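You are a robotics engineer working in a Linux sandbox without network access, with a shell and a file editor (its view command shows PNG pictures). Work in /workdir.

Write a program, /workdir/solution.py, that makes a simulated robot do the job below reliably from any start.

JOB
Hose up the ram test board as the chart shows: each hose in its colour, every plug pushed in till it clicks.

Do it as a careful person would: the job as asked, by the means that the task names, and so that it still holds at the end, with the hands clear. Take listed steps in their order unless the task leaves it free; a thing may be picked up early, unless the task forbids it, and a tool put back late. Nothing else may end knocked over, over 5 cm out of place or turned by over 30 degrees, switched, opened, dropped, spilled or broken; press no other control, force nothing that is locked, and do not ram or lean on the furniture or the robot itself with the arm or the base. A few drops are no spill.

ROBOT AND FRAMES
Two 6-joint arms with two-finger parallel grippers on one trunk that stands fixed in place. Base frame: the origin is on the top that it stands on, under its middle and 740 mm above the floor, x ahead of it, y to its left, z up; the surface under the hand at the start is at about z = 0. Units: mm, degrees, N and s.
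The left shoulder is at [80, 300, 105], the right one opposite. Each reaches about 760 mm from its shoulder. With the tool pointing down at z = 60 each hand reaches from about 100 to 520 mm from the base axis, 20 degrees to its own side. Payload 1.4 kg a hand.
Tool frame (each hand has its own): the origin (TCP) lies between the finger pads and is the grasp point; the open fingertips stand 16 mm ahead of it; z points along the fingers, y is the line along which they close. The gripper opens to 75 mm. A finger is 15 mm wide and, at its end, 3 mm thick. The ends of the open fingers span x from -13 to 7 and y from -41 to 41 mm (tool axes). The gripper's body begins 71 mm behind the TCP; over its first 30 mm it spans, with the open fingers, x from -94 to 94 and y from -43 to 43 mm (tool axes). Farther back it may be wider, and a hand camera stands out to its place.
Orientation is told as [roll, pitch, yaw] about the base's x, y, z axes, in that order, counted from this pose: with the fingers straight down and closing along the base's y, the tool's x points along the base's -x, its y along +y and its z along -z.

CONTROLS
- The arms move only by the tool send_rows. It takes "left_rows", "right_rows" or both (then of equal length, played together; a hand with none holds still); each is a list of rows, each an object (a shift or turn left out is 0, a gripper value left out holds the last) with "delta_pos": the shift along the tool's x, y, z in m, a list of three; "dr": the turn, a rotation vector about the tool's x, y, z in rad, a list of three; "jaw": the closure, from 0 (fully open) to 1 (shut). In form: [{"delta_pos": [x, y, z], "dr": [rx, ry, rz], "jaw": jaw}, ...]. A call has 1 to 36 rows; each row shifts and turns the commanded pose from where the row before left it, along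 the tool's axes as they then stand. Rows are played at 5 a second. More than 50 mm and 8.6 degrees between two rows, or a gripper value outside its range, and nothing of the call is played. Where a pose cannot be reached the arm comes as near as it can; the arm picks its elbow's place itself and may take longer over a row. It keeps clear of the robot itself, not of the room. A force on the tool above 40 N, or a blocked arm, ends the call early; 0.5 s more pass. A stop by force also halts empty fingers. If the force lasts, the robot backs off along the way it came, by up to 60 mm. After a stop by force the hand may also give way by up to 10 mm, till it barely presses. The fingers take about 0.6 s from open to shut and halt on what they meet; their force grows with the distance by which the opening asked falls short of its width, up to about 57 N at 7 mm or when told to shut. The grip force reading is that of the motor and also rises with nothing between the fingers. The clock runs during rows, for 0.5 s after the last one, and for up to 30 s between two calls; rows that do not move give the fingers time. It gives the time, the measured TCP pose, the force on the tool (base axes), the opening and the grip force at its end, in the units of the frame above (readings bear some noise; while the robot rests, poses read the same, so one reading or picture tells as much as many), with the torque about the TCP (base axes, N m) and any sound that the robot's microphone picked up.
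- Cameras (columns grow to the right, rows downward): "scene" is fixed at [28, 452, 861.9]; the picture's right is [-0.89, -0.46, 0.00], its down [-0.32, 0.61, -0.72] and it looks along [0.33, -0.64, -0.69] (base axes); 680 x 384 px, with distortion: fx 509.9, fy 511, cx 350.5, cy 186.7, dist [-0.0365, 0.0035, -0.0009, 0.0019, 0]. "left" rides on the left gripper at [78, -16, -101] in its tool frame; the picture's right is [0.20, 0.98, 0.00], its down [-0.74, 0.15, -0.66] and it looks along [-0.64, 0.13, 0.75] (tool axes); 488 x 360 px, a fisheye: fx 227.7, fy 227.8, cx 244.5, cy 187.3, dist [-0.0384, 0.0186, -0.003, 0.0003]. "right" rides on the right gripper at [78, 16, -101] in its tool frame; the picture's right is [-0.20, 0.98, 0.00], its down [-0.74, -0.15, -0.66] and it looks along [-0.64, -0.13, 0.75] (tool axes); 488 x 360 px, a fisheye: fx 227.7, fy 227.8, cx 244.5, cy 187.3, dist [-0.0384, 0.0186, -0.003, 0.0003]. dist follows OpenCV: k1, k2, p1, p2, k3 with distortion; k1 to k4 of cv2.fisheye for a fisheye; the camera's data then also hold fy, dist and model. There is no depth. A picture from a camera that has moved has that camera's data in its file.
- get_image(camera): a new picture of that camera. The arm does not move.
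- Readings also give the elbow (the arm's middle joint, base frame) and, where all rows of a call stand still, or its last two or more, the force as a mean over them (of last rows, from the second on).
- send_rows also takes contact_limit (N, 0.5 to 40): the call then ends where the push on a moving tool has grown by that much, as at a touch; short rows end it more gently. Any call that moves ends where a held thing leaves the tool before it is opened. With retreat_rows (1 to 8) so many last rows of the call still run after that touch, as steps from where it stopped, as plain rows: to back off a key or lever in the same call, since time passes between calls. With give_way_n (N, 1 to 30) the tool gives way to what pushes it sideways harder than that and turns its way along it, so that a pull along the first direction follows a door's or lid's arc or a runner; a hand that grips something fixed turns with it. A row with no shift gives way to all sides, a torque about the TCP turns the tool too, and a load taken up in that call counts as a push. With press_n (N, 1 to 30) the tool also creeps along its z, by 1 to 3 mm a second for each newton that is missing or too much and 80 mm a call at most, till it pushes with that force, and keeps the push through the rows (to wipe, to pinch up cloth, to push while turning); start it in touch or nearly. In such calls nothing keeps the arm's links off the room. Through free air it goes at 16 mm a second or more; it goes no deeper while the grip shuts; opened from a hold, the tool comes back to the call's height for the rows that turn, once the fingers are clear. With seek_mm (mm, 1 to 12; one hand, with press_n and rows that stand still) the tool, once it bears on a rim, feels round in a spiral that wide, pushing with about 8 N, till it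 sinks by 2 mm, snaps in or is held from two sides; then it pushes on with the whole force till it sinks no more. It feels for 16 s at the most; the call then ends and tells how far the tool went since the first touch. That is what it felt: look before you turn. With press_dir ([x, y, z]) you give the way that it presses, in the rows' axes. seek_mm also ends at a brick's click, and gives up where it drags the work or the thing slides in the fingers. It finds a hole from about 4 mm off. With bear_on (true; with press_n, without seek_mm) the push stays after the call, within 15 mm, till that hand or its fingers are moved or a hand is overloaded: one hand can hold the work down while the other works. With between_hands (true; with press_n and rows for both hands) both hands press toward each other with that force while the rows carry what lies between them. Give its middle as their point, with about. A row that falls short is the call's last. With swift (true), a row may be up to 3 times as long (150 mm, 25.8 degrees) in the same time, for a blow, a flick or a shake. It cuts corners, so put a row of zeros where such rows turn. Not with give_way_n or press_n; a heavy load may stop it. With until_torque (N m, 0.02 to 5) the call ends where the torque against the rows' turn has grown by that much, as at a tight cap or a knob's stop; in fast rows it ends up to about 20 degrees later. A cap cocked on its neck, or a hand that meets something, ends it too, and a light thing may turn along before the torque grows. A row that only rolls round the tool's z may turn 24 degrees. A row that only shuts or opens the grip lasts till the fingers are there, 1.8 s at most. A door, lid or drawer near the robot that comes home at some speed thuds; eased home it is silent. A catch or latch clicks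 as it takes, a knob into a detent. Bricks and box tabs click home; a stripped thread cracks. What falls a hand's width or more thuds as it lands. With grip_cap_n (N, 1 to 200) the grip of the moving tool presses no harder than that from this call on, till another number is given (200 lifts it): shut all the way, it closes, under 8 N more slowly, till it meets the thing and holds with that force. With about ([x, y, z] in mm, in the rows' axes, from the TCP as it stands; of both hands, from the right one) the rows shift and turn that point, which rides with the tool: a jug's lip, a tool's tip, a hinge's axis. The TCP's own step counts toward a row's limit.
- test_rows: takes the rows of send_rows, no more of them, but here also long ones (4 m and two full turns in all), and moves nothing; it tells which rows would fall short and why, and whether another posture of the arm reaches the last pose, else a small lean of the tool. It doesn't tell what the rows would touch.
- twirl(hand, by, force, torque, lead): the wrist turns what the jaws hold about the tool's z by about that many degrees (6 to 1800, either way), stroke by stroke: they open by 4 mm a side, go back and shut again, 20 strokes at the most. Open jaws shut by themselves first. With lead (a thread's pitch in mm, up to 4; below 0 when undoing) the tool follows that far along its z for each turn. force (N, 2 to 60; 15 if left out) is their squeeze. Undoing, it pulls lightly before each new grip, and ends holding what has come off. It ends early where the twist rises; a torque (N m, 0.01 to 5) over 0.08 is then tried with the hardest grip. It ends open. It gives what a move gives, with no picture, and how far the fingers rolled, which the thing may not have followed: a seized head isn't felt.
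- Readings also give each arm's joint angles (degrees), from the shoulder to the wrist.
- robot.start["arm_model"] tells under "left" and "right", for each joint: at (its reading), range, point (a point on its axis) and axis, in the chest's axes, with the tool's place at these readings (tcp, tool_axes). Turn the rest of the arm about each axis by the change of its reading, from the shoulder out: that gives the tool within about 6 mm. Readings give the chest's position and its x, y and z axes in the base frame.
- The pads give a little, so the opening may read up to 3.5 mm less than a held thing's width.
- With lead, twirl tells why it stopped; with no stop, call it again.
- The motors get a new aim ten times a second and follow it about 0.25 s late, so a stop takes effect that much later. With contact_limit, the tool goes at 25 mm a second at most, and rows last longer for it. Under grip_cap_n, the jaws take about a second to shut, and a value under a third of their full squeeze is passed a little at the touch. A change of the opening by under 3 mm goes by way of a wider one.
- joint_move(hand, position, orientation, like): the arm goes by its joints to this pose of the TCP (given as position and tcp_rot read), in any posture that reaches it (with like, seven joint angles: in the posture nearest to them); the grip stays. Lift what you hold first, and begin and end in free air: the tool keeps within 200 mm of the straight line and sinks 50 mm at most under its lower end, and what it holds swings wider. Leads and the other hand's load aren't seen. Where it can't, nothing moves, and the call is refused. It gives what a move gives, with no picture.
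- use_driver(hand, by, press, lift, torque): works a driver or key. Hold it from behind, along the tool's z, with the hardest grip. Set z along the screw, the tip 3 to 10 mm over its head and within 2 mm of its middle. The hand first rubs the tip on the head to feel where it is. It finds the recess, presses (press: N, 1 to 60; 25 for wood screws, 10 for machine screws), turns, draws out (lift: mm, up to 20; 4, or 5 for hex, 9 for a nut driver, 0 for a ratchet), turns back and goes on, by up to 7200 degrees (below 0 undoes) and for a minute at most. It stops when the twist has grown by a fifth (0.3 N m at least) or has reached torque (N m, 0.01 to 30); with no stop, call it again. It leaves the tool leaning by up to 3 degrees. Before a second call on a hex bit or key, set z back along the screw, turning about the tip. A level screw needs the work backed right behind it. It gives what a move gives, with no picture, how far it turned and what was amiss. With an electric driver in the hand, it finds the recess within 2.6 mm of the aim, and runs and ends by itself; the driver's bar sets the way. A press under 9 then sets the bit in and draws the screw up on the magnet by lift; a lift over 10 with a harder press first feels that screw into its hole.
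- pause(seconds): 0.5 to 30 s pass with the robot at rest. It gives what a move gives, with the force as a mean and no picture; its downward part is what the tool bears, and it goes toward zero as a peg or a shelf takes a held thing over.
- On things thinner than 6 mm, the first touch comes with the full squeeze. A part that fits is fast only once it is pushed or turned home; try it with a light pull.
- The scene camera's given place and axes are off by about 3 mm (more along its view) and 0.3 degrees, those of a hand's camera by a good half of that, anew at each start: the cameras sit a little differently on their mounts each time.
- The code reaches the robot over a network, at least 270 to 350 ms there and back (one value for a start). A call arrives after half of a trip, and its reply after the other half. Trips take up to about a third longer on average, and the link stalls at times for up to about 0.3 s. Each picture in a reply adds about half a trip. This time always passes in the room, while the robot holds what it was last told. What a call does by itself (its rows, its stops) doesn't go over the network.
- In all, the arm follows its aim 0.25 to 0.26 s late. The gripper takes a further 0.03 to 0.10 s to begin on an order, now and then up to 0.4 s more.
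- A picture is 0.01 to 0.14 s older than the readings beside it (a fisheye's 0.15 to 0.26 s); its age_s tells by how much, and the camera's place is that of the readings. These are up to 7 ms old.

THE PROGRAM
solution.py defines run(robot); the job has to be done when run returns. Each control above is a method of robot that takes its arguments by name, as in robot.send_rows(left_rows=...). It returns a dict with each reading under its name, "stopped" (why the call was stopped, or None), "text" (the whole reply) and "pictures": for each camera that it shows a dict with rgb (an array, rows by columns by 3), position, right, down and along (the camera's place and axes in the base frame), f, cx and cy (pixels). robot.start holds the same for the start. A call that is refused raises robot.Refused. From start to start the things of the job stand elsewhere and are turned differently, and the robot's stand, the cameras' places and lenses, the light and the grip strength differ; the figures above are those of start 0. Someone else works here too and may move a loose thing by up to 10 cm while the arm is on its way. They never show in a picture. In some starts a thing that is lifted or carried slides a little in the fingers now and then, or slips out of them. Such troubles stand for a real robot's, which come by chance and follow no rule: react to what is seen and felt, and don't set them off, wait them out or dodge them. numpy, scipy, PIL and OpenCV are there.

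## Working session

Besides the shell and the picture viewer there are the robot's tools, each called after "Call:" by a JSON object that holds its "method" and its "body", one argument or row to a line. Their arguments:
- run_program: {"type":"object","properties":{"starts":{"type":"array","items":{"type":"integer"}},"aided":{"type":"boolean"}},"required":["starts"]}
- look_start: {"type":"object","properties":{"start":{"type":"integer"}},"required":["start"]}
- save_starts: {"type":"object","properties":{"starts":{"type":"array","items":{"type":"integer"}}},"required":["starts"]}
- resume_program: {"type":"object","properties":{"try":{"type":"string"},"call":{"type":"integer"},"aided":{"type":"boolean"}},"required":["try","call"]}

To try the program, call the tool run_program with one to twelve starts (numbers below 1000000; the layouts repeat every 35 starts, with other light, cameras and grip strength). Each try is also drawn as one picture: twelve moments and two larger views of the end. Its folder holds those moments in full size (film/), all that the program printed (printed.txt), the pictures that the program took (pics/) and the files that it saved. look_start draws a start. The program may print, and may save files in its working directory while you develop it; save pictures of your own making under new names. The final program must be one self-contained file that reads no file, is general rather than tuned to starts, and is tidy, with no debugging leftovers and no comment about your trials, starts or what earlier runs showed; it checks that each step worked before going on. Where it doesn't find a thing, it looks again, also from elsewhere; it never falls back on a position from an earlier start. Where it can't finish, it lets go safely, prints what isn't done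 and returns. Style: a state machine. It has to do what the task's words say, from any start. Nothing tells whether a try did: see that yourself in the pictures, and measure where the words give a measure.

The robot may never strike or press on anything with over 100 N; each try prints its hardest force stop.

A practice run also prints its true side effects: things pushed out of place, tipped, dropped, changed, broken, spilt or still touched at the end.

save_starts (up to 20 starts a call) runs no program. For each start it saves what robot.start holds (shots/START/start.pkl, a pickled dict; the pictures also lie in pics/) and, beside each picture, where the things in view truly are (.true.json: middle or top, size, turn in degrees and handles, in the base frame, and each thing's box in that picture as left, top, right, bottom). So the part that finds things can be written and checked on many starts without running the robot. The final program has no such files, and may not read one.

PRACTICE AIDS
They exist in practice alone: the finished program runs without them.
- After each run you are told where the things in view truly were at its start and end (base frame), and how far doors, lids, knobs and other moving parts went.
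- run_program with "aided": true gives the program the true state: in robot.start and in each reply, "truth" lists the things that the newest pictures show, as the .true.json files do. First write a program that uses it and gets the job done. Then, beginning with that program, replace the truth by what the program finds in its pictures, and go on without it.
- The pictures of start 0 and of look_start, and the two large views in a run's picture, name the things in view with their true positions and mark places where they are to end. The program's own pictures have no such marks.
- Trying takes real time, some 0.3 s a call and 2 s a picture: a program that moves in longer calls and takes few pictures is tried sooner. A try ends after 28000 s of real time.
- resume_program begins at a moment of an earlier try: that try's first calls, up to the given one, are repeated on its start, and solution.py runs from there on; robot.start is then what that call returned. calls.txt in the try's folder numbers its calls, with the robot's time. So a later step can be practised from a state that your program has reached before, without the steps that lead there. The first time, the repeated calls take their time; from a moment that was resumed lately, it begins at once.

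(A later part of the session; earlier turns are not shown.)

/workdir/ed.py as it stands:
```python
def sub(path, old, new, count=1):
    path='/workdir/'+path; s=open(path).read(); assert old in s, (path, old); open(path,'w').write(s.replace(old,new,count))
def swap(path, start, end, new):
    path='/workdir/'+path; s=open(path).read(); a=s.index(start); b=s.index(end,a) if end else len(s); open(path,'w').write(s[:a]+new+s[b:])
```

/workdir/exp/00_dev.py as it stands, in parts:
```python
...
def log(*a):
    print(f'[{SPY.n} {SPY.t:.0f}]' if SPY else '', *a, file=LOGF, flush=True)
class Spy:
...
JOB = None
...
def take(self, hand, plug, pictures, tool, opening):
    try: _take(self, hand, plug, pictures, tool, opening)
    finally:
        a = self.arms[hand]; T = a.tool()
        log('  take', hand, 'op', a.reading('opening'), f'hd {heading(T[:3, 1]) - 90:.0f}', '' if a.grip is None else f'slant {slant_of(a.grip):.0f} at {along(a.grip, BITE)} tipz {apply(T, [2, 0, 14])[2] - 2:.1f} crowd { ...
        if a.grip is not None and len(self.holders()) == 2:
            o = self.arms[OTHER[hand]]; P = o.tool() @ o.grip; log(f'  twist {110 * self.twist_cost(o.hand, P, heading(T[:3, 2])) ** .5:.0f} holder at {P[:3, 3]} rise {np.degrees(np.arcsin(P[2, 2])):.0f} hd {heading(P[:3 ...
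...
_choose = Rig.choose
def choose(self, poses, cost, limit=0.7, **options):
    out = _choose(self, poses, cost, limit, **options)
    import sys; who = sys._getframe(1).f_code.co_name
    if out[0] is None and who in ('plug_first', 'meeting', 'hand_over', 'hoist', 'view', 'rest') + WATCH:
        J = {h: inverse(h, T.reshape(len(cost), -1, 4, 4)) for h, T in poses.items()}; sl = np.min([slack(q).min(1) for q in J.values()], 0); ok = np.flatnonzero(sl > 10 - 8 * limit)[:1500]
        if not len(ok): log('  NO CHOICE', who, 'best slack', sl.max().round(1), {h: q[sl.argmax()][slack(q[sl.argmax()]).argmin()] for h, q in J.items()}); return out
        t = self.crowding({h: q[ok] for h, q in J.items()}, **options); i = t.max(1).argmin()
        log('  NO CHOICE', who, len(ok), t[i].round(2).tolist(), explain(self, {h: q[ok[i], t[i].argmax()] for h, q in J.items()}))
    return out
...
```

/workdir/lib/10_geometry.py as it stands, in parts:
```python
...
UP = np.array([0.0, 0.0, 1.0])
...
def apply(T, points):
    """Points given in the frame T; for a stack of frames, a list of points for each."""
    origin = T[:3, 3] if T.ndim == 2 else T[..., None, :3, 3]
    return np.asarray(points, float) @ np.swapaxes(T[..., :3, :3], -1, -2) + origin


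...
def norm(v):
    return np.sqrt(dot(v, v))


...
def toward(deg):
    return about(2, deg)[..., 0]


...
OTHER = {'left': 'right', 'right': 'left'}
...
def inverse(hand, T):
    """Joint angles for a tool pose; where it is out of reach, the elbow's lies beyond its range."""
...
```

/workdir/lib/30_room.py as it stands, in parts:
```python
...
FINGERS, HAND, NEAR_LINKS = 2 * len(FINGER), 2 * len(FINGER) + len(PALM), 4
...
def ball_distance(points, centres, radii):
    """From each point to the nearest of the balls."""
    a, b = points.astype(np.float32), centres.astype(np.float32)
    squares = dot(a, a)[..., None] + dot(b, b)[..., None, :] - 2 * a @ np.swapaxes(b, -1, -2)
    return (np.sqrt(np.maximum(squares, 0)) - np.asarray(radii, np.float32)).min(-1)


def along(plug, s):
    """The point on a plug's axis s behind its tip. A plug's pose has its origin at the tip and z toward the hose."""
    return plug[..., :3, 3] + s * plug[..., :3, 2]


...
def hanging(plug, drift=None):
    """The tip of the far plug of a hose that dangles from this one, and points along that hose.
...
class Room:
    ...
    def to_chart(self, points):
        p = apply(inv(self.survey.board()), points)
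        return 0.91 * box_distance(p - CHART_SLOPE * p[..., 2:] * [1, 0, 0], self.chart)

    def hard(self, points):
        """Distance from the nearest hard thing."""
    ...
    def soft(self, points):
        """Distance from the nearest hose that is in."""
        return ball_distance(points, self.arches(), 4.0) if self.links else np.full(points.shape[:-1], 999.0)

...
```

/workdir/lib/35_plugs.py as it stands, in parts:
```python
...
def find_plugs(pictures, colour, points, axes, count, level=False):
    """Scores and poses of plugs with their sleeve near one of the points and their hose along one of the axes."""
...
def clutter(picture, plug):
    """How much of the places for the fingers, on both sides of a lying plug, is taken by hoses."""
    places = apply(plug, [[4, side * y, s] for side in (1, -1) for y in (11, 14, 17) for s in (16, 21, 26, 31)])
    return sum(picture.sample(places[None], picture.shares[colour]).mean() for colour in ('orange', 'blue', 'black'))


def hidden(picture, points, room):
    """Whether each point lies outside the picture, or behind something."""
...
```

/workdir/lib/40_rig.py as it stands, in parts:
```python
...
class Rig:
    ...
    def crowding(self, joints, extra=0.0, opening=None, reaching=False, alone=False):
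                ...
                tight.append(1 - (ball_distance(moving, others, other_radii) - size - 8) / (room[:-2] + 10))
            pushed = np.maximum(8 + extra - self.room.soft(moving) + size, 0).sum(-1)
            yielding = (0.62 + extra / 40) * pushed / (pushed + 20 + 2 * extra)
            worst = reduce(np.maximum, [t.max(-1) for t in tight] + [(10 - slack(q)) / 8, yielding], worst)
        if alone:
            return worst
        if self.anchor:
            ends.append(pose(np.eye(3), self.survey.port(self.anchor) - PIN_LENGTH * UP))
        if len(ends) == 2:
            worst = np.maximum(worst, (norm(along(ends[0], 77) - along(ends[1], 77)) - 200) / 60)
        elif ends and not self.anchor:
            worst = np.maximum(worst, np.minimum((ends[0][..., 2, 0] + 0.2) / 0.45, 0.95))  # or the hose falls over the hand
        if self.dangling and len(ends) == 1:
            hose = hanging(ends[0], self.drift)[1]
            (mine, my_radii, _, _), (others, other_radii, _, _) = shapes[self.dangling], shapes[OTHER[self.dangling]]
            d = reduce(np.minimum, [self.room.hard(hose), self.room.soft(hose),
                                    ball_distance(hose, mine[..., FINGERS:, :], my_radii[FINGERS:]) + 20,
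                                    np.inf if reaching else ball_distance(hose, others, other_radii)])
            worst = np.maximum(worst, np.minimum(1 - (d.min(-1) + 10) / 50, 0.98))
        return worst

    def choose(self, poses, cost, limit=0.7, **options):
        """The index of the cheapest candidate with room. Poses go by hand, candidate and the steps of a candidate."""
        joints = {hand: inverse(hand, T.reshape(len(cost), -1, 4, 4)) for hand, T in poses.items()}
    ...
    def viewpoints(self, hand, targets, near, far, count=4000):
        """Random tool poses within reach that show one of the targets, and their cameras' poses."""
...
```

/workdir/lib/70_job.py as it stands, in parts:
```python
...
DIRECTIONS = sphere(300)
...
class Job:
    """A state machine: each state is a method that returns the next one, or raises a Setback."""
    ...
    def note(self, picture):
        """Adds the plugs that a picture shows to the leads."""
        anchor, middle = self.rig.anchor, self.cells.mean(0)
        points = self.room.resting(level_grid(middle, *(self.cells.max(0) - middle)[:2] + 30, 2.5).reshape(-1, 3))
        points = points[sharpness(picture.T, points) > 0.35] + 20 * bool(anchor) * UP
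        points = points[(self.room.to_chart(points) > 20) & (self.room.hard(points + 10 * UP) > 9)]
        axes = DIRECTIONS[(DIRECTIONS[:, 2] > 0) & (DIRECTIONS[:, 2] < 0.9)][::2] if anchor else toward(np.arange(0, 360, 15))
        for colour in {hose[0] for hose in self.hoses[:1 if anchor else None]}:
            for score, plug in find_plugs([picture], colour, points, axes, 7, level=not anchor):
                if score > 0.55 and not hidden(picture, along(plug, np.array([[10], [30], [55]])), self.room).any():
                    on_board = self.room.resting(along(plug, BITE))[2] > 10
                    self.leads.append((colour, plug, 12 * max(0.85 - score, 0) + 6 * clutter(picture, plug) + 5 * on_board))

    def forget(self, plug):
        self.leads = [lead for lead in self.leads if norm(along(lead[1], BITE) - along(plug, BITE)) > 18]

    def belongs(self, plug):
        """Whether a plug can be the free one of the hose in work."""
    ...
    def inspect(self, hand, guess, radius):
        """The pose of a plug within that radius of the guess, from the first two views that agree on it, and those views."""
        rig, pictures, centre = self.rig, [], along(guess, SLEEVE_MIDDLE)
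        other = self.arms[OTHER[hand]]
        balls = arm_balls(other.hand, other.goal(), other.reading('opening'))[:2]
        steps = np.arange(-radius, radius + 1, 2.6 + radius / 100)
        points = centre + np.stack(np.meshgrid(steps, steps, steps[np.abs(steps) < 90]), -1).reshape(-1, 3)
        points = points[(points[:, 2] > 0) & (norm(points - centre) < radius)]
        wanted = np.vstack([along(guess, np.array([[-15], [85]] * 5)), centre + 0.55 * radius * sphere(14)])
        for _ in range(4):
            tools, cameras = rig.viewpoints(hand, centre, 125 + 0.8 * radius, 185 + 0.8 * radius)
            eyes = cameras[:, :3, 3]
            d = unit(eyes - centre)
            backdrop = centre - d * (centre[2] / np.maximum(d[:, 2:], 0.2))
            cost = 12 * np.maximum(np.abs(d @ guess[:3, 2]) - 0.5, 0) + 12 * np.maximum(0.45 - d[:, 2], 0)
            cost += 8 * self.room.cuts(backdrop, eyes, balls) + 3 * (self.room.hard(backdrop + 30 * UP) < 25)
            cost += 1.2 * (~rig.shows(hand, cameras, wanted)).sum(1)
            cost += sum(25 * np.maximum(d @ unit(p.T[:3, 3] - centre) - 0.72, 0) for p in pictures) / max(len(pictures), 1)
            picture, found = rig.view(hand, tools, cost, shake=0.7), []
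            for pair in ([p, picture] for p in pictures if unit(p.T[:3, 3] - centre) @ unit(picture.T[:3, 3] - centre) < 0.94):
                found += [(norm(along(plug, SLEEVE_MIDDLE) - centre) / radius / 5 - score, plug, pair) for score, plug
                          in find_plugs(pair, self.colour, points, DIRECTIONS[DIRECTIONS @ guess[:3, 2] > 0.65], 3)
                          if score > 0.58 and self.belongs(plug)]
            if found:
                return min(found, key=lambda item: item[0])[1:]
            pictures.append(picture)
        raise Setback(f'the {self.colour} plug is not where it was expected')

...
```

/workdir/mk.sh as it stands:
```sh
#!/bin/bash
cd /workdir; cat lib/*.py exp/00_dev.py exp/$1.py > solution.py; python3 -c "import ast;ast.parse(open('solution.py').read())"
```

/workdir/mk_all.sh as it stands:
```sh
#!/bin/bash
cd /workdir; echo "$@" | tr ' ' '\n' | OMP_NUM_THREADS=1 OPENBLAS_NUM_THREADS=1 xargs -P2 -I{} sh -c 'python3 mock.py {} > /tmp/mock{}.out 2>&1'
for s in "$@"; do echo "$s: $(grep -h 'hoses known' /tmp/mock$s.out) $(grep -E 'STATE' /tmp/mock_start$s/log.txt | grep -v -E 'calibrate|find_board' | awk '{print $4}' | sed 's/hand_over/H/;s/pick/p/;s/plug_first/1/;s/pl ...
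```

View /workdir/view/a.png

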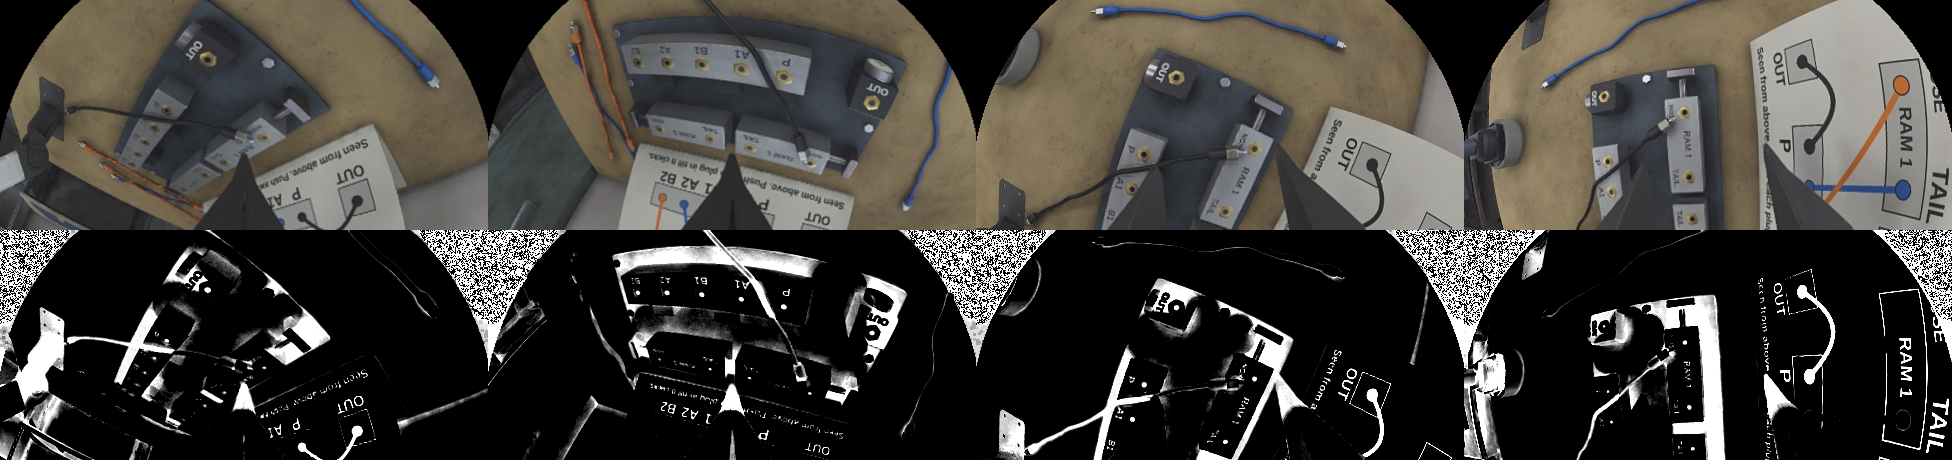

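```bash
cd /workdir; python3 - <<'E'
from ed import *
J='lib/70_job.py'
swap(J,"        points = points[(self.room.to_chart(points) > 20) &","    def forget(",'''        points = points[(self.room.to_chart(points) > 20) & (self.room.hard(points + 10 * UP) > 9)]
        axes = DIRECTIONS[(DIRECTIONS[:, 2] > 0) & (DIRECTIONS[:, 2] < 0.9)][::2] if anchor else toward(np.arange(0, 360, 15))
        on_table = self.room.hard(points * [1, 1, 0] + 17.5 * UP) > 12
        searches = [(colour, on_table, 0.55, 0) for colour in {hose[0] for hose in self.hoses[:1 if anchor else None]}]
        if self.setbacks:  # the hose may have fallen on the board, many of whose parts look like a black plug
            searches.append((self.colour, ~on_table, 0.76 if self.colour == 'black' else 0.58, 3))
        for colour, area, least, cost in searches:
            for score, plug in find_plugs([picture], colour, points[area], axes, 6, level=not anchor):
                if score > least and not hidden(picture, along(plug, np.array([[10], [30], [55]])), self.room).any():
                    self.leads.append((colour, plug, cost + 12 * max(0.85 - score, 0) + 6 * clutter(picture, plug)))

''')
E
cat > exp/e5.py <<'E'

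def run(robot):
    robot = Spy(robot); job = Job(robot); global JOB, PATIENCE, LIMIT; JOB = job
    PATIENCE = 6; LIMIT = 750
    try: job.run()
    except TimeoutError: pass
    except Exception: log(traceback.format_exc())
    import resource
    log('END left', len(job.hoses), 'real', round(time.time() - T0), 'cpu', round(time.process_time()), 'MB', resource.getrusage(0).ru_maxrss // 1000)
E
./mk.sh e5; ./mk_all.sh 7 4; free -m
```

```text
7:  pshow [57 190] END left 5 real 12 cpu 12 MB 160
4:  pshowH12pshowH12pshowH12pshowH12pshowH [253 753] END left 1 real 59 cpu 59 MB 163
               total        used        free      shared  buff/cache   available
Mem:            3987         399        3470          13         336        3587
Swap:              0           0           0
```

```bash
cd /workdir; tail -20 /tmp/mock_start7/log.txt | cut -c1-200
```

```text
  File "/workdir/solution.py", line 1329, in show
    plug, _ = self.inspect(taker, pose(np.eye(3), usual), 180)
              ~~~~~~~~~~~~^^^^^^^^^^^^^^^^^^^^^^^^^^^^^^^^^^^^
  File "/workdir/solution.py", line 1530, in inspect
    try: plug, pictures = _inspect(self, hand, guess, radius)
                          ~~~~~~~~^^^^^^^^^^^^^^^^^^^^^^^^^^^
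  File "/workdir/solution.py", line 1202, in inspect
    picture, found = rig.view(hand, tools, cost, shake=0.7), []
                     ~~~~~~~~^^^^^^^^^^^^^^^^^^^^^^^^^^^^^^
  File "/workdir/solution.py", line 965, in view
    best, _ = self.choose({hand: tools}, cost + self.detour(hand, tools), limit=0.5, extra=8.0)
              ~~~~~~~~~~~^^^^^^^^^^^^^^^^^^^^^^^^^^^^^^^^^^^^^^^^^^^^^^^^^^^^^^^^^^^^^^^^^^^^^^
  File "/workdir/solution.py", line 1561, in choose
    out = _choose(self, poses, cost, limit, **options)
  File "/workdir/solution.py", line 873, in choose
    joints = {hand: inverse(hand, T.reshape(len(cost), -1, 4, 4)) for hand, T in poses.items()}
                                  ~~~~~~~~~^^^^^^^^^^^^^^^^^^^^^
ValueError: cannot reshape array of size 0 into shape (0,newaxis,4,4)

[57 190] END left 5 real 12 cpu 12 MB 160
```

```bash
cd /workdir; grep -A8 "STATE pick" /tmp/mock_start7/log.txt | cut -c1-200; python3 - <<'E'
from ed import *
R='lib/40_rig.py'
swap(R,"        if len(ends) == 2:","    def choose(",'''        if len(ends) == 2:
            return np.maximum(worst, (norm(along(ends[0], 77) - along(ends[1], 77)) - 200) / 60)
        if ends and not self.anchor and any(self.arms[hand].grip is not None for hand in joints):
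            worst = np.maximum(worst, np.minimum((ends[0][..., 2, 0] + 0.2) / 0.45, 0.95))  # or the hose falls over the hand
        if ends and self.dangling:
            hose = hanging(ends[0], self.drift)[1]
            (mine, my_radii, _, _), (others, other_radii, _, _) = shapes[self.dangling], shapes[OTHER[self.dangling]]
            distances = [] if reaching else [ball_distance(hose, others, other_radii)]
            if self.dangling in joints:
                distances += [self.room.hard(hose), self.room.soft(hose),
                              ball_distance(hose, mine[..., FINGERS:, :], my_radii[FINGERS:]) + 20]
            worst = reduce(np.maximum, [np.minimum(0.8 - d.min(-1) / 50, 0.98) for d in distances], worst)
        return worst

''')
sub(R,'''        joints = {hand: inverse(hand, T.reshape(len(cost), -1, 4, 4)) for hand, T in poses.items()}
''','''        joints = {hand: inverse(hand, T if T.ndim == 4 else T[:, None]) for hand, T in poses.items()}
''')
sub('exp/00_dev.py',"inverse(h, T.reshape(len(cost), -1, 4, 4))","inverse(h, T if T.ndim == 4 else T[:, None])")
sub('exp/00_dev.py',"        J = {h: inv","        if not len(cost): log('  NO CANDIDATES', who); return out\n        J = {h: inv")
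E
```

```text
[43 140] STATE pick ('black', 'OUT', 'P') [] 
[44 144]   inspect left [138.  112.6   7.5] hd 4
[48 157]   found [138.  112.6   7.5] off [0. 0. 0.] hd 4 tilt 90 scores [0.9, 0.9] truth black [-0.   1.4 -0.5] tilt 90 yaw -90.0
[50 163]   exact [0. 0. 0.] 0.0 [0.9, 0.9, 0.9, 0.9]
[50 163]   exact [0. 0. 0.] 0.0 [0.9]
[53 172]   take left op 14.9 hd 4 slant 60 at [-5.   0.   9.5] tipz 5.1 crowd 0.95
[55 180] STATE show ('black', 'OUT', 'P') ['left'] 
[57 190]   inspect right [ 85.5 -75.  128.1] hd 0
[57 190] Traceback (most recent call last):
```

```bash
cd /workdir; python3 - <<'E'
from ed import *
sub('lib/70_job.py',"rig.viewpoints(hand, centre, 125 + 0.8 * radius, 185 + 0.8 * radius)","rig.viewpoints(hand, centre, 160, 185 + 0.8 * radius, 8000)")
sub('exp/00_dev.py',"apply(T, [2, 0, 14])[2] - 2","apply(T, [[-13, 0, 16], [7, 0, 16]])[:, 2].min()")
E
./mk.sh e5; ./mk_all.sh 7 29 8 18
```

```text
7:  pshowH12pshowHLGshowH12pshowH12pshowH [235 750] END left 2 real 62 cpu 63 MB 195
29:  pshowHLGshowshowH12pshowH12pshowH1 [250 753] END left 3 real 62 cpu 62 MB 195
      2 SETBACK find_board the board is not in sight line [1065] []
      1 SETBACK show the black plug is not where it was expected line [1330, 1531, 1211] ['inspect', 'inspect']
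8:  pshowH12pshowH12pshowH12ppshowHLGshowH1 [241 751] END left 2 real 74 cpu 73 MB 175
      1 SETBACK pick the blue plug is not where it was expected line [1242, 1531, 1211] ['inspect', 'inspect']
18:  pshowH12pshowH12pshowH12pshowH12pshowH1LD [251 752] END left 1 real 52 cpu 51 MB 184
```

Call:
{"method": "run_program", "body": {
  "starts": [40,44,45,47,39,56,35,41,42,43,51,64],
  "aided": true
}}

```text
start 40: the program ran to its end; ended at 418 s after 116 calls; force stops 0; side effects: none; picture: runs/013_start40/film.png
truly, at the start (base frame, mm): black air hose middle [311.0, 288.0, 5.0]; black hose plug middle [151.0, 329.0, 7.0], turned -105.0 degrees; black hose plug middle [471.0, 241.0, 7.0], turned -106.0 degrees; blue air hose middle [486.0, 343.0, 5.0]; blue hose plug middle [327.0, 390.0, 8.0], turned -106.0 degrees; blue hose plug middle [645.0, 296.0, 8.0], turned -106.0 degrees; orange air hose middle [298.0, -174.0, 6.0]; orange hose plug middle [145.0, -111.0, 7.0], turned -119.0 degrees; orange hose plug middle [458.0, -213.0, 7.0], turned -97.0 degrees; blue air hose middle [270.0, -217.0, 5.0]; blue hose plug middle [108.0, -182.0, 8.0], turned -102.0 degrees; blue hose plug middle [432.0, -251.0, 8.0], turned -102.0 degrees; orange air hose middle [269.0, -344.0, 5.0]; orange hose plug middle [112.0, -397.0, 8.0], turned -71.0 degrees; orange hose plug middle [426.0, -292.0, 8.0], turned -72.0 degrees; hose chart middle [629.0, 35.0, 133.0], turned -90.0 degrees
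truly, at the end (base frame, mm): black air hose middle [311.0, 288.0, 5.0]; black hose plug middle [151.0, 329.0, 7.0], turned -105.0 degrees; black hose plug middle [471.0, 241.0, 7.0], turned -106.0 degrees; blue air hose middle [486.0, 343.0, 5.0]; blue hose plug middle [327.0, 390.0, 8.0], turned -106.0 degrees; orange air hose middle [298.0, -174.0, 6.0]; orange hose plug middle [145.0, -111.0, 7.0], turned -119.0 degrees; orange hose plug middle [458.0, -213.0, 7.0], turned -97.0 degrees; blue air hose middle [270.0, -217.0, 5.0]; blue hose plug middle [432.0, -251.0, 8.0], turned -102.0 degrees; orange air hose middle [269.0, -344.0, 5.0]; orange hose plug middle [112.0, -397.0, 8.0], turned -71.0 degrees; orange hose plug middle [426.0, -292.0, 8.0], turned -72.0 degrees; new contact tip middle [315.0, 655.0, 26.0], turned 90.0 degrees; wooden tip block middle [315.0, 655.0, 7.0], turned -90.0 degrees; new gas diffuser middle [405.0, 655.0, 14.0], turned 90.0 degrees
pick: the black plug is not where it was expected
pick: the plug cannot be reached
pick: the plug cannot be reached
search: no black plug is to be seen within reach
search: no black plug is to be seen within reach
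pick: the black plug is not where it was expected
Not done: the black hose from OUT to P
Not done: the orange hose from B1 to NOSE1
Not done: the blue hose from A1 to TAIL1
Not done: the blue hose from A2 to TAIL2
Not done: the orange hose from B2 to NOSE2

start 44: the program ran to its end; ended at 704 s after 178 calls; force stops 0; side effects: none; picture: runs/013_start44/film.png
truly, at the start (base frame, mm): black air hose middle [455.0, 300.0, 5.0]; black hose plug middle [290.0, 296.0, 7.0], turned -90.0 degrees; black hose plug middle [621.0, 297.0, 7.0], turned -90.0 degrees; blue air hose middle [322.0, 367.0, 5.0]; blue hose plug middle [158.0, 347.0, 8.0], turned -83.0 degrees; blue hose plug middle [487.0, 388.0, 8.0], turned -83.0 degrees; orange air hose middle [252.0, -149.0, 6.0]; orange hose plug middle [91.0, -110.0, 7.0], turned -107.0 degrees; orange hose plug middle [415.0, -181.0, 7.0], turned -99.0 degrees; blue air hose middle [362.0, -211.0, 6.0]; blue hose plug middle [204.0, -160.0, 7.0], turned -107.0 degrees; blue hose plug middle [519.0, -265.0, 7.0], turned -107.0 degrees; orange air hose middle [431.0, -255.0, 7.0]; orange hose plug middle [269.0, -289.0, 7.0], turned -74.0 degrees; orange hose plug middle [596.0, -242.0, 7.0], turned -92.0 degrees; new contact tip middle [315.0, 655.0, 26.0], turned 90.0 degrees
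truly, at the end (base frame, mm): black air hose middle [216.0, -36.0, 4.0]; black hose plug middle [214.0, 116.0, 9.0], turned -25.0 degrees; black hose plug middle [301.0, -170.0, 8.0], turned 46.0 degrees; blue air hose middle [322.0, 367.0, 5.0]; blue hose plug middle [158.0, 347.0, 8.0], turned -83.0 degrees; orange air hose middle [246.0, -163.0, 6.0]; orange hose plug middle [89.0, -110.0, 7.0], turned -111.0 degrees; orange hose plug middle [406.0, -207.0, 7.0], turned -100.0 degrees; blue air hose middle [360.0, -220.0, 6.0]; blue hose plug middle [204.0, -163.0, 7.0], turned -109.0 degrees; blue hose plug middle [511.0, -289.0, 7.0], turned -114.0 degrees; orange air hose middle [431.0, -258.0, 6.0]; orange hose plug middle [268.0, -287.0, 7.0], turned -75.0 degrees; orange hose plug middle [596.0, -243.0, 7.0], turned -88.0 degrees; new contact tip middle [315.0, 655.0, 26.0], turned 90.0 degrees; new gas diffuser middle [405.0, 655.0, 14.0], turned 90.0 degrees
plug_first: the plug does not go into P
show: the black plug is not where it was expected
hand_over: the black plug is not where it was expected
show: the black plug is not where it was expected
show: the black plug is not where it was expected
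show: the black plug is not where it was expected
Not done: the black hose from OUT to P
Not done: the orange hose from B1 to NOSE1
Not done: the blue hose from A1 to TAIL1
Not done: the blue hose from A2 to TAIL2
Not done: the orange hose from B2 to NOSE2

start 45: the program ran to its end; ended at 763 s after 179 calls; force stops 0; side effects: hose black a is still touched; hose black b is still touched; hose black is still touched; picture: runs/013_start45/film.png
truly, at the start (base frame, mm): black air hose middle [504.0, 289.0, 5.0]; black hose plug middle [347.0, 235.0, 7.0], turned -72.0 degrees; black hose plug middle [662.0, 338.0, 7.0], turned -72.0 degrees; blue air hose middle [297.0, 360.0, 5.0]; blue hose plug middle [142.0, 302.0, 8.0], turned -69.0 degrees; blue hose plug middle [452.0, 419.0, 8.0], turned -69.0 degrees; orange air hose middle [343.0, -180.0, 5.0]; orange hose plug middle [184.0, -134.0, 8.0], turned -106.0 degrees; orange hose plug middle [502.0, -227.0, 8.0], turned -106.0 degrees; blue air hose middle [461.0, -192.0, 6.0]; blue hose plug middle [296.0, -184.0, 8.0], turned -90.0 degrees; blue hose plug middle [627.0, -205.0, 7.0], turned -93.0 degrees; orange air hose middle [390.0, -344.0, 5.0]; orange hose plug middle [228.0, -312.0, 8.0], turned -101.0 degrees; orange hose plug middle [552.0, -377.0, 8.0], turned -101.0 degrees; hose chart middle [629.0, 35.0, 133.0], turned -90.0 degrees
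truly, at the end (base frame, mm): black air hose middle [372.0, 130.0, 170.0]; black hose plug middle [347.0, 170.0, 131.0], turned -65.0 degrees; black hose plug middle [332.0, 87.0, 58.0], turned 133.0 degrees; blue air hose middle [297.0, 360.0, 5.0]; blue hose plug middle [142.0, 302.0, 8.0], turned -69.0 degrees; blue hose plug middle [452.0, 419.0, 8.0], turned -69.0 degrees; orange air hose middle [343.0, -180.0, 5.0]; orange hose plug middle [184.0, -134.0, 8.0], turned -106.0 degrees; orange hose plug middle [502.0, -227.0, 8.0], turned -106.0 degrees; blue air hose middle [461.0, -192.0, 6.0]; blue hose plug middle [296.0, -184.0, 8.0], turned -90.0 degrees; blue hose plug middle [627.0, -205.0, 7.0], turned -93.0 degrees; orange air hose middle [390.0, -344.0, 5.0]; orange hose plug middle [552.0, -377.0, 8.0], turned -101.0 degrees; hose chart middle [629.0, 35.0, 133.0], turned -90.0 degrees
show: the black plug is not where it was expected
plug_first: the plug does not go into P
show: a move was cut short

start 47: the program ran to its end; ended at 753 s after 187 calls; force stops 0; side effects: hose black a is still touched; picture: runs/013_start47/film.png
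truly, at the start (base frame, mm): black air hose middle [327.0, 249.0, 5.0]; black hose plug middle [176.0, 181.0, 7.0], turned -65.0 degrees; black hose plug middle [484.0, 303.0, 7.0], turned -73.0 degrees; blue air hose middle [392.0, 346.0, 5.0]; blue hose plug middle [229.0, 317.0, 8.0], turned -80.0 degrees; blue hose plug middle [556.0, 375.0, 8.0], turned -80.0 degrees; orange air hose middle [322.0, -178.0, 7.0]; orange hose plug middle [163.0, -130.0, 7.0], turned 74.0 degrees; orange hose plug middle [479.0, -230.0, 7.0], turned 70.0 degrees; blue air hose middle [306.0, -200.0, 4.0]; blue hose plug middle [141.0, -207.0, 8.0], turned -89.0 degrees; blue hose plug middle [471.0, -187.0, 8.0], turned -86.0 degrees; orange air hose middle [403.0, -313.0, 5.0]; orange hose plug middle [238.0, -328.0, 8.0], turned -85.0 degrees; orange hose plug middle [568.0, -299.0, 8.0], turned -85.0 degrees; hose chart middle [610.0, 28.0, 133.0], turned -91.0 degrees
truly, at the end (base frame, mm): black air hose middle [205.0, 12.0, 235.0]; black hose plug middle [272.0, 59.0, 332.0], turned 144.0 degrees; black hose plug middle [232.0, 32.0, 91.0], turned 42.0 degrees; blue air hose middle [392.0, 346.0, 5.0]; blue hose plug middle [229.0, 317.0, 8.0], turned -80.0 degrees; blue hose plug middle [556.0, 375.0, 8.0], turned -80.0 degrees; orange air hose middle [322.0, -178.0, 7.0]; orange hose plug middle [163.0, -130.0, 7.0], turned 74.0 degrees; orange hose plug middle [479.0, -230.0, 7.0], turned 70.0 degrees; blue air hose middle [306.0, -200.0, 4.0]; blue hose plug middle [141.0, -207.0, 8.0], turned -89.0 degrees; blue hose plug middle [471.0, -187.0, 8.0], turned -86.0 degrees; orange air hose middle [403.0, -313.0, 5.0]; orange hose plug middle [238.0, -328.0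, 8.0], turned -85.0 degrees; orange hose plug middle [568.0, -299.0, 8.0], turned -85.0 degrees; hose chart middle [610.0, 28.0, 133.0], turned -91.0 degrees
show: the black plug is not where it was expected
plug_first: the plug does not go into P
show: the black plug is not where it was expected

start 39: the program ran to its end; ended at 618 s after 175 calls; force stops 0; side effects: none; picture: runs/013_start39/film.png
truly, at the start (base frame, mm): black air hose middle [449.0, 209.0, 5.0]; black hose plug middle [288.0, 168.0, 7.0], turned -77.0 degrees; black hose plug middle [611.0, 245.0, 7.0], turned -77.0 degrees; blue air hose middle [343.0, 202.0, 5.0]; blue hose plug middle [182.0, 162.0, 8.0], turned -76.0 degrees; blue hose plug middle [503.0, 243.0, 8.0], turned -76.0 degrees; orange air hose middle [505.0, -310.0, 5.0]; orange hose plug middle [342.0, -281.0, 8.0], turned -100.0 degrees; orange hose plug middle [668.0, -340.0, 8.0], turned -100.0 degrees; blue air hose middle [502.0, -390.0, 5.0]; blue hose plug middle [338.0, -363.0, 8.0], turned -99.0 degrees; blue hose plug middle [665.0, -416.0, 8.0], turned -99.0 degrees; orange air hose middle [337.0, -449.0, 5.0]; orange hose plug middle [180.0, -396.0, 8.0], turned -109.0 degrees; orange hose plug middle [494.0, -502.0, 8.0], turned -109.0 degrees; new gas diffuser middle [405.0, 555.0, 14.0], turned 90.0 degrees
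truly, at the end (base frame, mm): black air hose middle [324.0, 9.0, 118.0]; black hose plug middle [292.0, 46.0, 26.0], turned 167.0 degrees; black hose plug middle [330.0, -16.0, 57.0], turned 178.0 degrees; blue air hose middle [343.0, 200.0, 5.0]; blue hose plug middle [182.0, 161.0, 8.0], turned -78.0 degrees; blue hose plug middle [503.0, 242.0, 8.0], turned -74.0 degrees; orange air hose middle [505.0, -310.0, 5.0]; orange hose plug middle [342.0, -281.0, 8.0], turned -100.0 degrees; orange hose plug middle [668.0, -340.0, 8.0], turned -100.0 degrees; blue air hose middle [502.0, -390.0, 5.0]; blue hose plug middle [338.0, -363.0, 8.0], turned -99.0 degrees; blue hose plug middle [665.0, -416.0, 8.0], turned -99.0 degrees; orange air hose middle [337.0, -449.0, 5.0]; orange hose plug middle [180.0, -396.0, 8.0], turned -109.0 degrees; orange hose plug middle [494.0, -502.0, 8.0], turned -109.0 degrees; new contact tip middle [315.0, 555.0, 26.0], turned 90.0 degrees
plug_second: the plug has slid through the left hand
pick: the black plug is not where it was expected
search: no black plug is to be seen within reach
search: no black plug is to be seen within reach
pick: the black plug is not where it was expected
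search: no black plug is to be seen within reach
Not done: the black hose from OUT to P
Not done: the orange hose from B1 to NOSE1
Not done: the blue hose from A1 to TAIL1
Not done: the blue hose from A2 to TAIL2
Not done: the orange hose from B2 to NOSE2

start 56: the program ran to its end; ended at 755 s after 201 calls; force stops 0; side effects: hose orange a is still touched; picture: runs/013_start56/film.png
truly, at the start (base frame, mm): black air hose middle [440.0, 201.0, 5.0]; black hose plug middle [288.0, 137.0, 7.0], turned -66.0 degrees; black hose plug middle [601.0, 236.0, 7.0], turned -84.0 degrees; blue air hose middle [288.0, 173.0, 7.0]; blue hose plug middle [123.0, 172.0, 7.0], turned -85.0 degrees; blue hose plug middle [454.0, 162.0, 8.0], turned -96.0 degrees; orange air hose middle [298.0, -337.0, 9.0]; orange hose plug middle [139.0, -385.0, 7.0], turned -160.0 degrees; orange hose plug middle [459.0, -297.0, 8.0], turned 10.0 degrees; blue air hose middle [383.0, -310.0, 4.0]; blue hose plug middle [220.0, -279.0, 8.0], turned -102.0 degrees; blue hose plug middle [547.0, -335.0, 8.0], turned -97.0 degrees; orange air hose middle [316.0, -343.0, 6.0]; orange hose plug middle [160.0, -288.0, 7.0], turned -108.0 degrees; orange hose plug middle [466.0, -414.0, 7.0], turned -118.0 degrees; new gas diffuser middle [405.0, 555.0, 14.0], turned 90.0 degrees
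truly, at the end (base frame, mm): black air hose middle [335.0, 31.0, 143.0]; black hose plug middle [330.0, 76.0, 56.0], turned -94.0 degrees; black hose plug middle [330.0, -16.0, 56.0], turned 67.0 degrees; blue air hose middle [333.0, 207.0, 6.0]; blue hose plug middle [171.0, 176.0, 7.0], turned -82.0 degrees; blue hose plug middle [489.0, 263.0, 7.0], turned -67.0 degrees; orange air hose middle [331.0, -304.0, 8.0]; orange hose plug middle [167.0, -330.0, 7.0], turned -179.0 degrees; orange hose plug middle [495.0, -278.0, 7.0], turned -173.0 degrees; blue air hose middle [383.0, -310.0, 4.0]; blue hose plug middle [220.0, -280.0, 8.0], turned -102.0 degrees; blue hose plug middle [547.0, -335.0, 8.0], turned -97.0 degrees; orange air hose middle [189.0, -38.0, 284.0]; orange hose plug middle [146.0, -116.0, 365.0], turned 140.0 degrees; orange hose plug middle [185.0, -32.0, 126.0], turned -164.0 degrees
hand_over: the fingers did not shut on the plug alone
show: the orange plug is not where it was expected

start 35: the program ran to its end; ended at 754 s after 195 calls; force stops 0; side effects: hose black is still touched; hose black a does not stay where it was left; picture: runs/013_start35/film.png
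truly, at the start (base frame, mm): black air hose middle [341.0, -47.0, 5.0]; black hose plug middle [176.0, -68.0, 7.0], turned -84.0 degrees; black hose plug middle [506.0, -32.0, 7.0], turned -84.0 degrees; blue air hose middle [393.0, 16.0, 5.0]; blue hose plug middle [230.0, -14.0, 8.0], turned -80.0 degrees; blue hose plug middle [556.0, 46.0, 8.0], turned -80.0 degrees; orange air hose middle [331.0, -490.0, 5.0]; orange hose plug middle [168.0, -461.0, 8.0], turned -100.0 degrees; orange hose plug middle [494.0, -520.0, 8.0], turned -100.0 degrees; blue air hose middle [337.0, -574.0, 5.0]; blue hose plug middle [172.0, -585.0, 8.0], turned -87.0 degrees; blue hose plug middle [503.0, -563.0, 8.0], turned -86.0 degrees; orange air hose middle [271.0, -620.0, 5.0]; orange hose plug middle [109.0, -584.0, 8.0], turned -103.0 degrees; orange hose plug middle [433.0, -655.0, 8.0], turned -102.0 degrees; new gas diffuser middle [405.0, 355.0, 14.0], turned 90.0 degrees
truly, at the end (base frame, mm): black air hose middle [379.0, -368.0, 133.0]; black hose plug middle [296.0, -380.0, 82.0], turned -21.0 degrees; black hose plug middle [403.0, -389.0, 32.0], turned -133.0 degrees; blue air hose middle [393.0, 18.0, 6.0]; blue hose plug middle [229.0, -9.0, 7.0], turned -81.0 degrees; blue hose plug middle [556.0, 51.0, 7.0], turned -79.0 degrees; orange air hose middle [331.0, -490.0, 5.0]; orange hose plug middle [494.0, -520.0, 8.0], turned -100.0 degrees; blue air hose middle [337.0, -574.0, 5.0]; blue hose plug middle [172.0, -585.0, 8.0], turned -87.0 degrees; blue hose plug middle [503.0, -563.0, 8.0], turned -86.0 degrees; orange air hose middle [271.0, -620.0, 5.0]; orange hose plug middle [109.0, -584.0, 8.0], turned -103.0 degrees; hose chart middle [629.0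, -265.0, 133.0], turned -90.0 degrees; new contact tip middle [315.0, 355.0, 26.0], turned 90.0 degrees; wooden tip block middle [315.0, 355.0, 7.0], turned -90.0 degrees
plug_second: the plug does not go into OUT
pick: the fingers did not shut on the plug alone
pick: the black plug is not where it was expected
pick: the fingers did not shut on the plug alone
pick: the black plug is not where it was expected

start 41: the program ran to its end; ended at 752 s after 192 calls; force stops 0; side effects: none; picture: runs/013_start41/film.png
truly, at the start (base frame, mm): black air hose middle [303.0, -14.0, 5.0]; black hose plug middle [144.0, -59.0, 7.0], turned -76.0 degrees; black hose plug middle [464.0, 25.0, 7.0], turned -76.0 degrees; blue air hose middle [489.0, 100.0, 5.0]; blue hose plug middle [332.0, 154.0, 8.0], turned -109.0 degrees; blue hose plug middle [646.0, 47.0, 8.0], turned -109.0 degrees; orange air hose middle [388.0, -429.0, 5.0]; orange hose plug middle [224.0, -404.0, 8.0], turned -99.0 degrees; orange hose plug middle [551.0, -455.0, 8.0], turned -99.0 degrees; blue air hose middle [280.0, -501.0, 5.0]; blue hose plug middle [116.0, -483.0, 8.0], turned -96.0 degrees; blue hose plug middle [445.0, -519.0, 8.0], turned -96.0 degrees; orange air hose middle [401.0, -597.0, 5.0]; orange hose plug middle [238.0, -569.0, 8.0], turned -100.0 degrees; orange hose plug middle [564.0, -626.0, 8.0], turned -100.0 degrees; new gas diffuser middle [405.0, 405.0, 14.0], turned 90.0 degrees
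truly, at the end (base frame, mm): black air hose middle [431.0, -169.0, 112.0]; black hose plug middle [527.0, -179.0, 20.0], turned 101.0 degrees; black hose plug middle [330.0, -165.0, 56.0], turned 113.0 degrees; blue air hose middle [489.0, 100.0, 4.0]; blue hose plug middle [332.0, 154.0, 8.0], turned -109.0 degrees; blue hose plug middle [646.0, 47.0, 8.0], turned -109.0 degrees; orange air hose middle [388.0, -429.0, 5.0]; orange hose plug middle [224.0, -404.0, 8.0], turned -99.0 degrees; orange hose plug middle [551.0, -455.0, 8.0], turned -99.0 degrees; blue air hose middle [280.0, -501.0, 5.0]; blue hose plug middle [116.0, -483.0, 8.0], turned -96.0 degrees; blue hose plug middle [445.0, -519.0, 8.0], turned -96.0 degrees; orange air hose middle [401.0, -597.0, 5.0]; orange hose plug middle [238.0, -569.0, 8.0], turned -100.0 degrees; orange hose plug middle [564.0, -626.0, 8.0], turned -100.0 degrees; new gas diffuser middle [405.0, 405.0, 14.0], turned 90.0 degrees
plug_second: the plug does not go into OUT
pick: the black plug has moved
pick: the black plug has moved
pick: the black plug has moved
pick: the black plug has moved

start 42: the program ran to its end; ended at 383 s after 101 calls; force stops 0; side effects: none; picture: runs/013_start42/film.png
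truly, at the start (base frame, mm): black air hose middle [304.0, 123.0, 6.0]; black hose plug middle [138.0, 114.0, 7.0], turned -90.0 degrees; black hose plug middle [469.0, 136.0, 7.0], turned -83.0 degrees; blue air hose middle [240.0, 112.0, 4.0]; blue hose plug middle [84.0, 58.0, 8.0], turned -71.0 degrees; blue hose plug middle [397.0, 167.0, 8.0], turned -71.0 degrees; orange air hose middle [113.0, -298.0, 5.0]; orange hose plug middle [-48.0, -262.0, 8.0], turned -103.0 degrees; orange hose plug middle [275.0, -335.0, 8.0], turned -103.0 degrees; blue air hose middle [268.0, -391.0, 4.0]; blue hose plug middle [105.0, -420.0, 8.0], turned -80.0 degrees; blue hose plug middle [431.0, -361.0, 8.0], turned -80.0 degrees; orange air hose middle [141.0, -398.0, 5.0]; orange hose plug middle [-24.0, -410.0, 8.0], turned -86.0 degrees; orange hose plug middle [307.0, -395.0, 9.0], turned -92.0 degrees; hose chart middle [481.0, -115.0, 133.0], turned -90.0 degrees
truly, at the end (base frame, mm): black air hose middle [328.0, 37.0, 39.0]; black hose plug middle [369.0, 174.0, 11.0], turned -160.0 degrees; black hose plug middle [200.0, -57.0, 51.0], turned 115.0 degrees; blue air hose middle [242.0, 110.0, 6.0]; blue hose plug middle [85.0, 54.0, 7.0], turned -70.0 degrees; blue hose plug middle [399.0, 161.0, 7.0], turned -71.0 degrees; orange air hose middle [113.0, -298.0, 5.0]; orange hose plug middle [-48.0, -262.0, 8.0], turned -103.0 degrees; blue air hose middle [268.0, -391.0, 4.0]; blue hose plug middle [105.0, -420.0, 8.0], turned -80.0 degrees; blue hose plug middle [431.0, -361.0, 8.0], turned -80.0 degrees; orange air hose middle [141.0, -398.0, 5.0]; orange hose plug middle [-24.0, -410.0, 8.0], turned -86.0 degrees; orange hose plug middle [307.0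, -395.0, 9.0], turned -92.0 degrees; new gas diffuser middle [255.0, 505.0, 14.0], turned 90.0 degrees; new contact tip middle [165.0, 505.0, 26.0], turned 90.0 degrees
show: the black plug is not where it was expected
plug_first: a move was cut short
plug_first: a move was cut short
plug_first: a move was cut short
plug_first: a move was cut short
plug_first: a move was cut short
finish: a move was cut short
Not done: the black hose from OUT to P
Not done: the orange hose from B1 to NOSE1
Not done: the blue hose from A1 to TAIL1
Not done: the blue hose from A2 to TAIL2
Not done: the orange hose from B2 to NOSE2

start 43: the program ran to its end; ended at 755 s after 185 calls; force stops 0; side effects: hose orange b is still touched; picture: runs/013_start43/film.png
truly, at the start (base frame, mm): black air hose middle [221.0, 64.0, 5.0]; black hose plug middle [55.0, 67.0, 7.0], turned -92.0 degrees; black hose plug middle [387.0, 55.0, 7.0], turned -93.0 degrees; blue air hose middle [149.0, 141.0, 5.0]; blue hose plug middle [-14.0, 168.0, 8.0], turned -99.0 degrees; blue hose plug middle [313.0, 115.0, 8.0], turned -99.0 degrees; orange air hose middle [389.0, -426.0, 5.0]; orange hose plug middle [224.0, -413.0, 8.0], turned -95.0 degrees; blue air hose middle [178.0, -412.0, 5.0]; blue hose plug middle [14.0, -437.0, 8.0], turned -81.0 degrees; blue hose plug middle [342.0, -386.0, 8.0], turned -81.0 degrees; orange air hose middle [219.0, -488.0, 5.0]; orange hose plug middle [54.0, -492.0, 8.0], turned -89.0 degrees; orange hose plug middle [385.0, -485.0, 8.0], turned -89.0 degrees; new gas diffuser middle [305.0, 455.0, 14.0], turned 90.0 degrees; new contact tip middle [215.0, 455.0, 26.0], turned 90.0 degrees
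truly, at the end (base frame, mm): black air hose middle [290.0, -160.0, 117.0]; black hose plug middle [295.0, -210.0, 24.0], turned 119.0 degrees; black hose plug middle [230.0, -116.0, 56.0], turned 53.0 degrees; blue air hose middle [149.0, 141.0, 5.0]; blue hose plug middle [-14.0, 168.0, 8.0], turned -99.0 degrees; blue hose plug middle [313.0, 115.0, 8.0], turned -99.0 degrees; orange air hose middle [389.0, -426.0, 5.0]; orange hose plug middle [224.0, -413.0, 8.0], turned -95.0 degrees; blue air hose middle [178.0, -412.0, 5.0]; blue hose plug middle [14.0, -437.0, 8.0], turned -81.0 degrees; orange air hose middle [242.0, 55.0, 303.0]; orange hose plug middle [232.0, 57.0, 152.0], turned 40.0 degrees; orange hose plug middle [188.0, -16.0, 375.0], turned -107.0 degrees; hose chart middle [529.0, -165.0, 133.0], turned -90.0 degrees
plug_first: the plug does not go into NOSE1

start 51: the program ran to its end; ended at 720 s after 177 calls; force stops 0; side effects: none; picture: runs/013_start51/film.png
truly, at the start (base frame, mm): black air hose middle [356.0, 187.0, 9.0]; black hose plug middle [202.0, 247.0, 7.0], turned -115.0 degrees; black hose plug middle [515.0, 139.0, 8.0], turned -104.0 degrees; blue air hose middle [294.0, 141.0, 4.0]; blue hose plug middle [136.0, 91.0, 8.0], turned -74.0 degrees; blue hose plug middle [451.0, 194.0, 8.0], turned -72.0 degrees; orange air hose middle [328.0, -344.0, 6.0]; orange hose plug middle [162.0, -341.0, 7.0], turned -91.0 degrees; orange hose plug middle [494.0, -352.0, 7.0], turned -92.0 degrees; blue air hose middle [433.0, -384.0, 4.0]; blue hose plug middle [269.0, -408.0, 8.0], turned -84.0 degrees; orange air hose middle [394.0, -407.0, 8.0]; orange hose plug middle [229.0, -385.0,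 8.0], turned 88.0 degrees; orange hose plug middle [555.0, -444.0, 8.0], turned 75.0 degrees; new gas diffuser middle [355.0, 505.0, 14.0], turned 90.0 degrees; new contact tip middle [265.0, 505.0, 26.0], turned 90.0 degrees
truly, at the end (base frame, mm): black air hose middle [199.0, -2.0, 103.0]; black hose plug middle [146.0, 81.0, 15.0], turned -37.0 degrees; black hose plug middle [279.0, -64.0, 56.0], turned 126.0 degrees; blue air hose middle [305.0, 170.0, 6.0]; blue hose plug middle [139.0, 165.0, 7.0], turned -90.0 degrees; blue hose plug middle [469.0, 193.0, 7.0], turned -79.0 degrees; orange air hose middle [328.0, -344.0, 6.0]; orange hose plug middle [162.0, -341.0, 7.0], turned -91.0 degrees; orange hose plug middle [494.0, -352.0, 7.0], turned -92.0 degrees; blue air hose middle [433.0, -384.0, 4.0]; blue hose plug middle [269.0, -408.0, 8.0], turned -84.0 degrees; blue hose plug middle [595.0, -352.0, 8.0], turned -78.0 degrees; orange air hose middle [394.0, -407.0, 8.0]; orange hose plug middle [229.0, -385.0, 8.0], turned 88.0 degrees; orange hose plug middle [555.0, -444.0, 8.0], turned 75.0 degrees; torch leaflet middle [579.0, 645.0, 133.0], turned -90.0 degrees
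pick: the plug cannot be reached
plug_second: the plug does not go into OUT
pick: the black plug is not where it was expected
pick: the black plug is not where it was expected
pick: the black plug has moved
pick: the black plug has moved
Not done: the black hose from OUT to P
Not done: the orange hose from B1 to NOSE1
Not done: the blue hose from A1 to TAIL1
Not done: the blue hose from A2 to TAIL2
Not done: the orange hose from B2 to NOSE2

start 64: the program ran to its end; ended at 755 s after 183 calls; force stops 0; side effects: none; picture: runs/013_start64/film.png
truly, at the start (base frame, mm): black air hose middle [135.0, 249.0, 5.0]; black hose plug middle [-26.0, 288.0, 7.0], turned -105.0 degrees; black hose plug middle [295.0, 204.0, 8.0], turned -108.0 degrees; blue air hose middle [282.0, 221.0, 5.0]; blue hose plug middle [119.0, 190.0, 8.0], turned -79.0 degrees; blue hose plug middle [445.0, 252.0, 8.0], turned -79.0 degrees; orange air hose middle [149.0, -211.0, 5.0]; orange hose plug middle [-10.0, -166.0, 8.0], turned -106.0 degrees; orange hose plug middle [309.0, -256.0, 8.0], turned -106.0 degrees; blue air hose middle [308.0, -346.0, 5.0]; blue hose plug middle [153.0, -288.0, 8.0], turned -110.0 degrees; blue hose plug middle [463.0, -404.0, 8.0], turned -111.0 degrees; orange air hose middle [170.0, -369.0, 5.0]; orange hose plug middle [4.0, -378.0, 8.0], turned -87.0 degrees; orange hose plug middle [335.0, -362.0, 8.0], turned -88.0 degrees; hose chart middle [479.0, -15.0, 133.0], turned -90.0 degrees
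truly, at the end (base frame, mm): black air hose middle [196.0, 82.0, 141.0]; black hose plug middle [180.0, 34.0, 56.0], turned -141.0 degrees; black hose plug middle [181.0, 125.0, 56.0], turned 85.0 degrees; blue air hose middle [282.0, 221.0, 4.0]; blue hose plug middle [119.0, 190.0, 8.0], turned -79.0 degrees; blue hose plug middle [445.0, 252.0, 8.0], turned -79.0 degrees; orange air hose middle [149.0, -211.0, 5.0]; orange hose plug middle [-10.0, -166.0, 8.0], turned -106.0 degrees; orange hose plug middle [309.0, -256.0, 8.0], turned -106.0 degrees; blue air hose middle [308.0, -346.0, 5.0]; blue hose plug middle [153.0, -288.0, 8.0], turned -110.0 degrees; blue hose plug middle [463.0, -404.0, 8.0], turned -111.0 degrees; orange air hose middle [170.0, -369.0, 5.0]; orange hose plug middle [4.0, -378.0, 8.0], turned -87.0 degrees; orange hose plug middle [335.0, -362.0, 8.0], turned -88.0 degrees; new gas diffuser middle [255.0, 605.0, 14.0], turned 90.0 degrees
show: the black plug is not where it was expected
plug_second: a move was cut short
pick: a move was cut short
```

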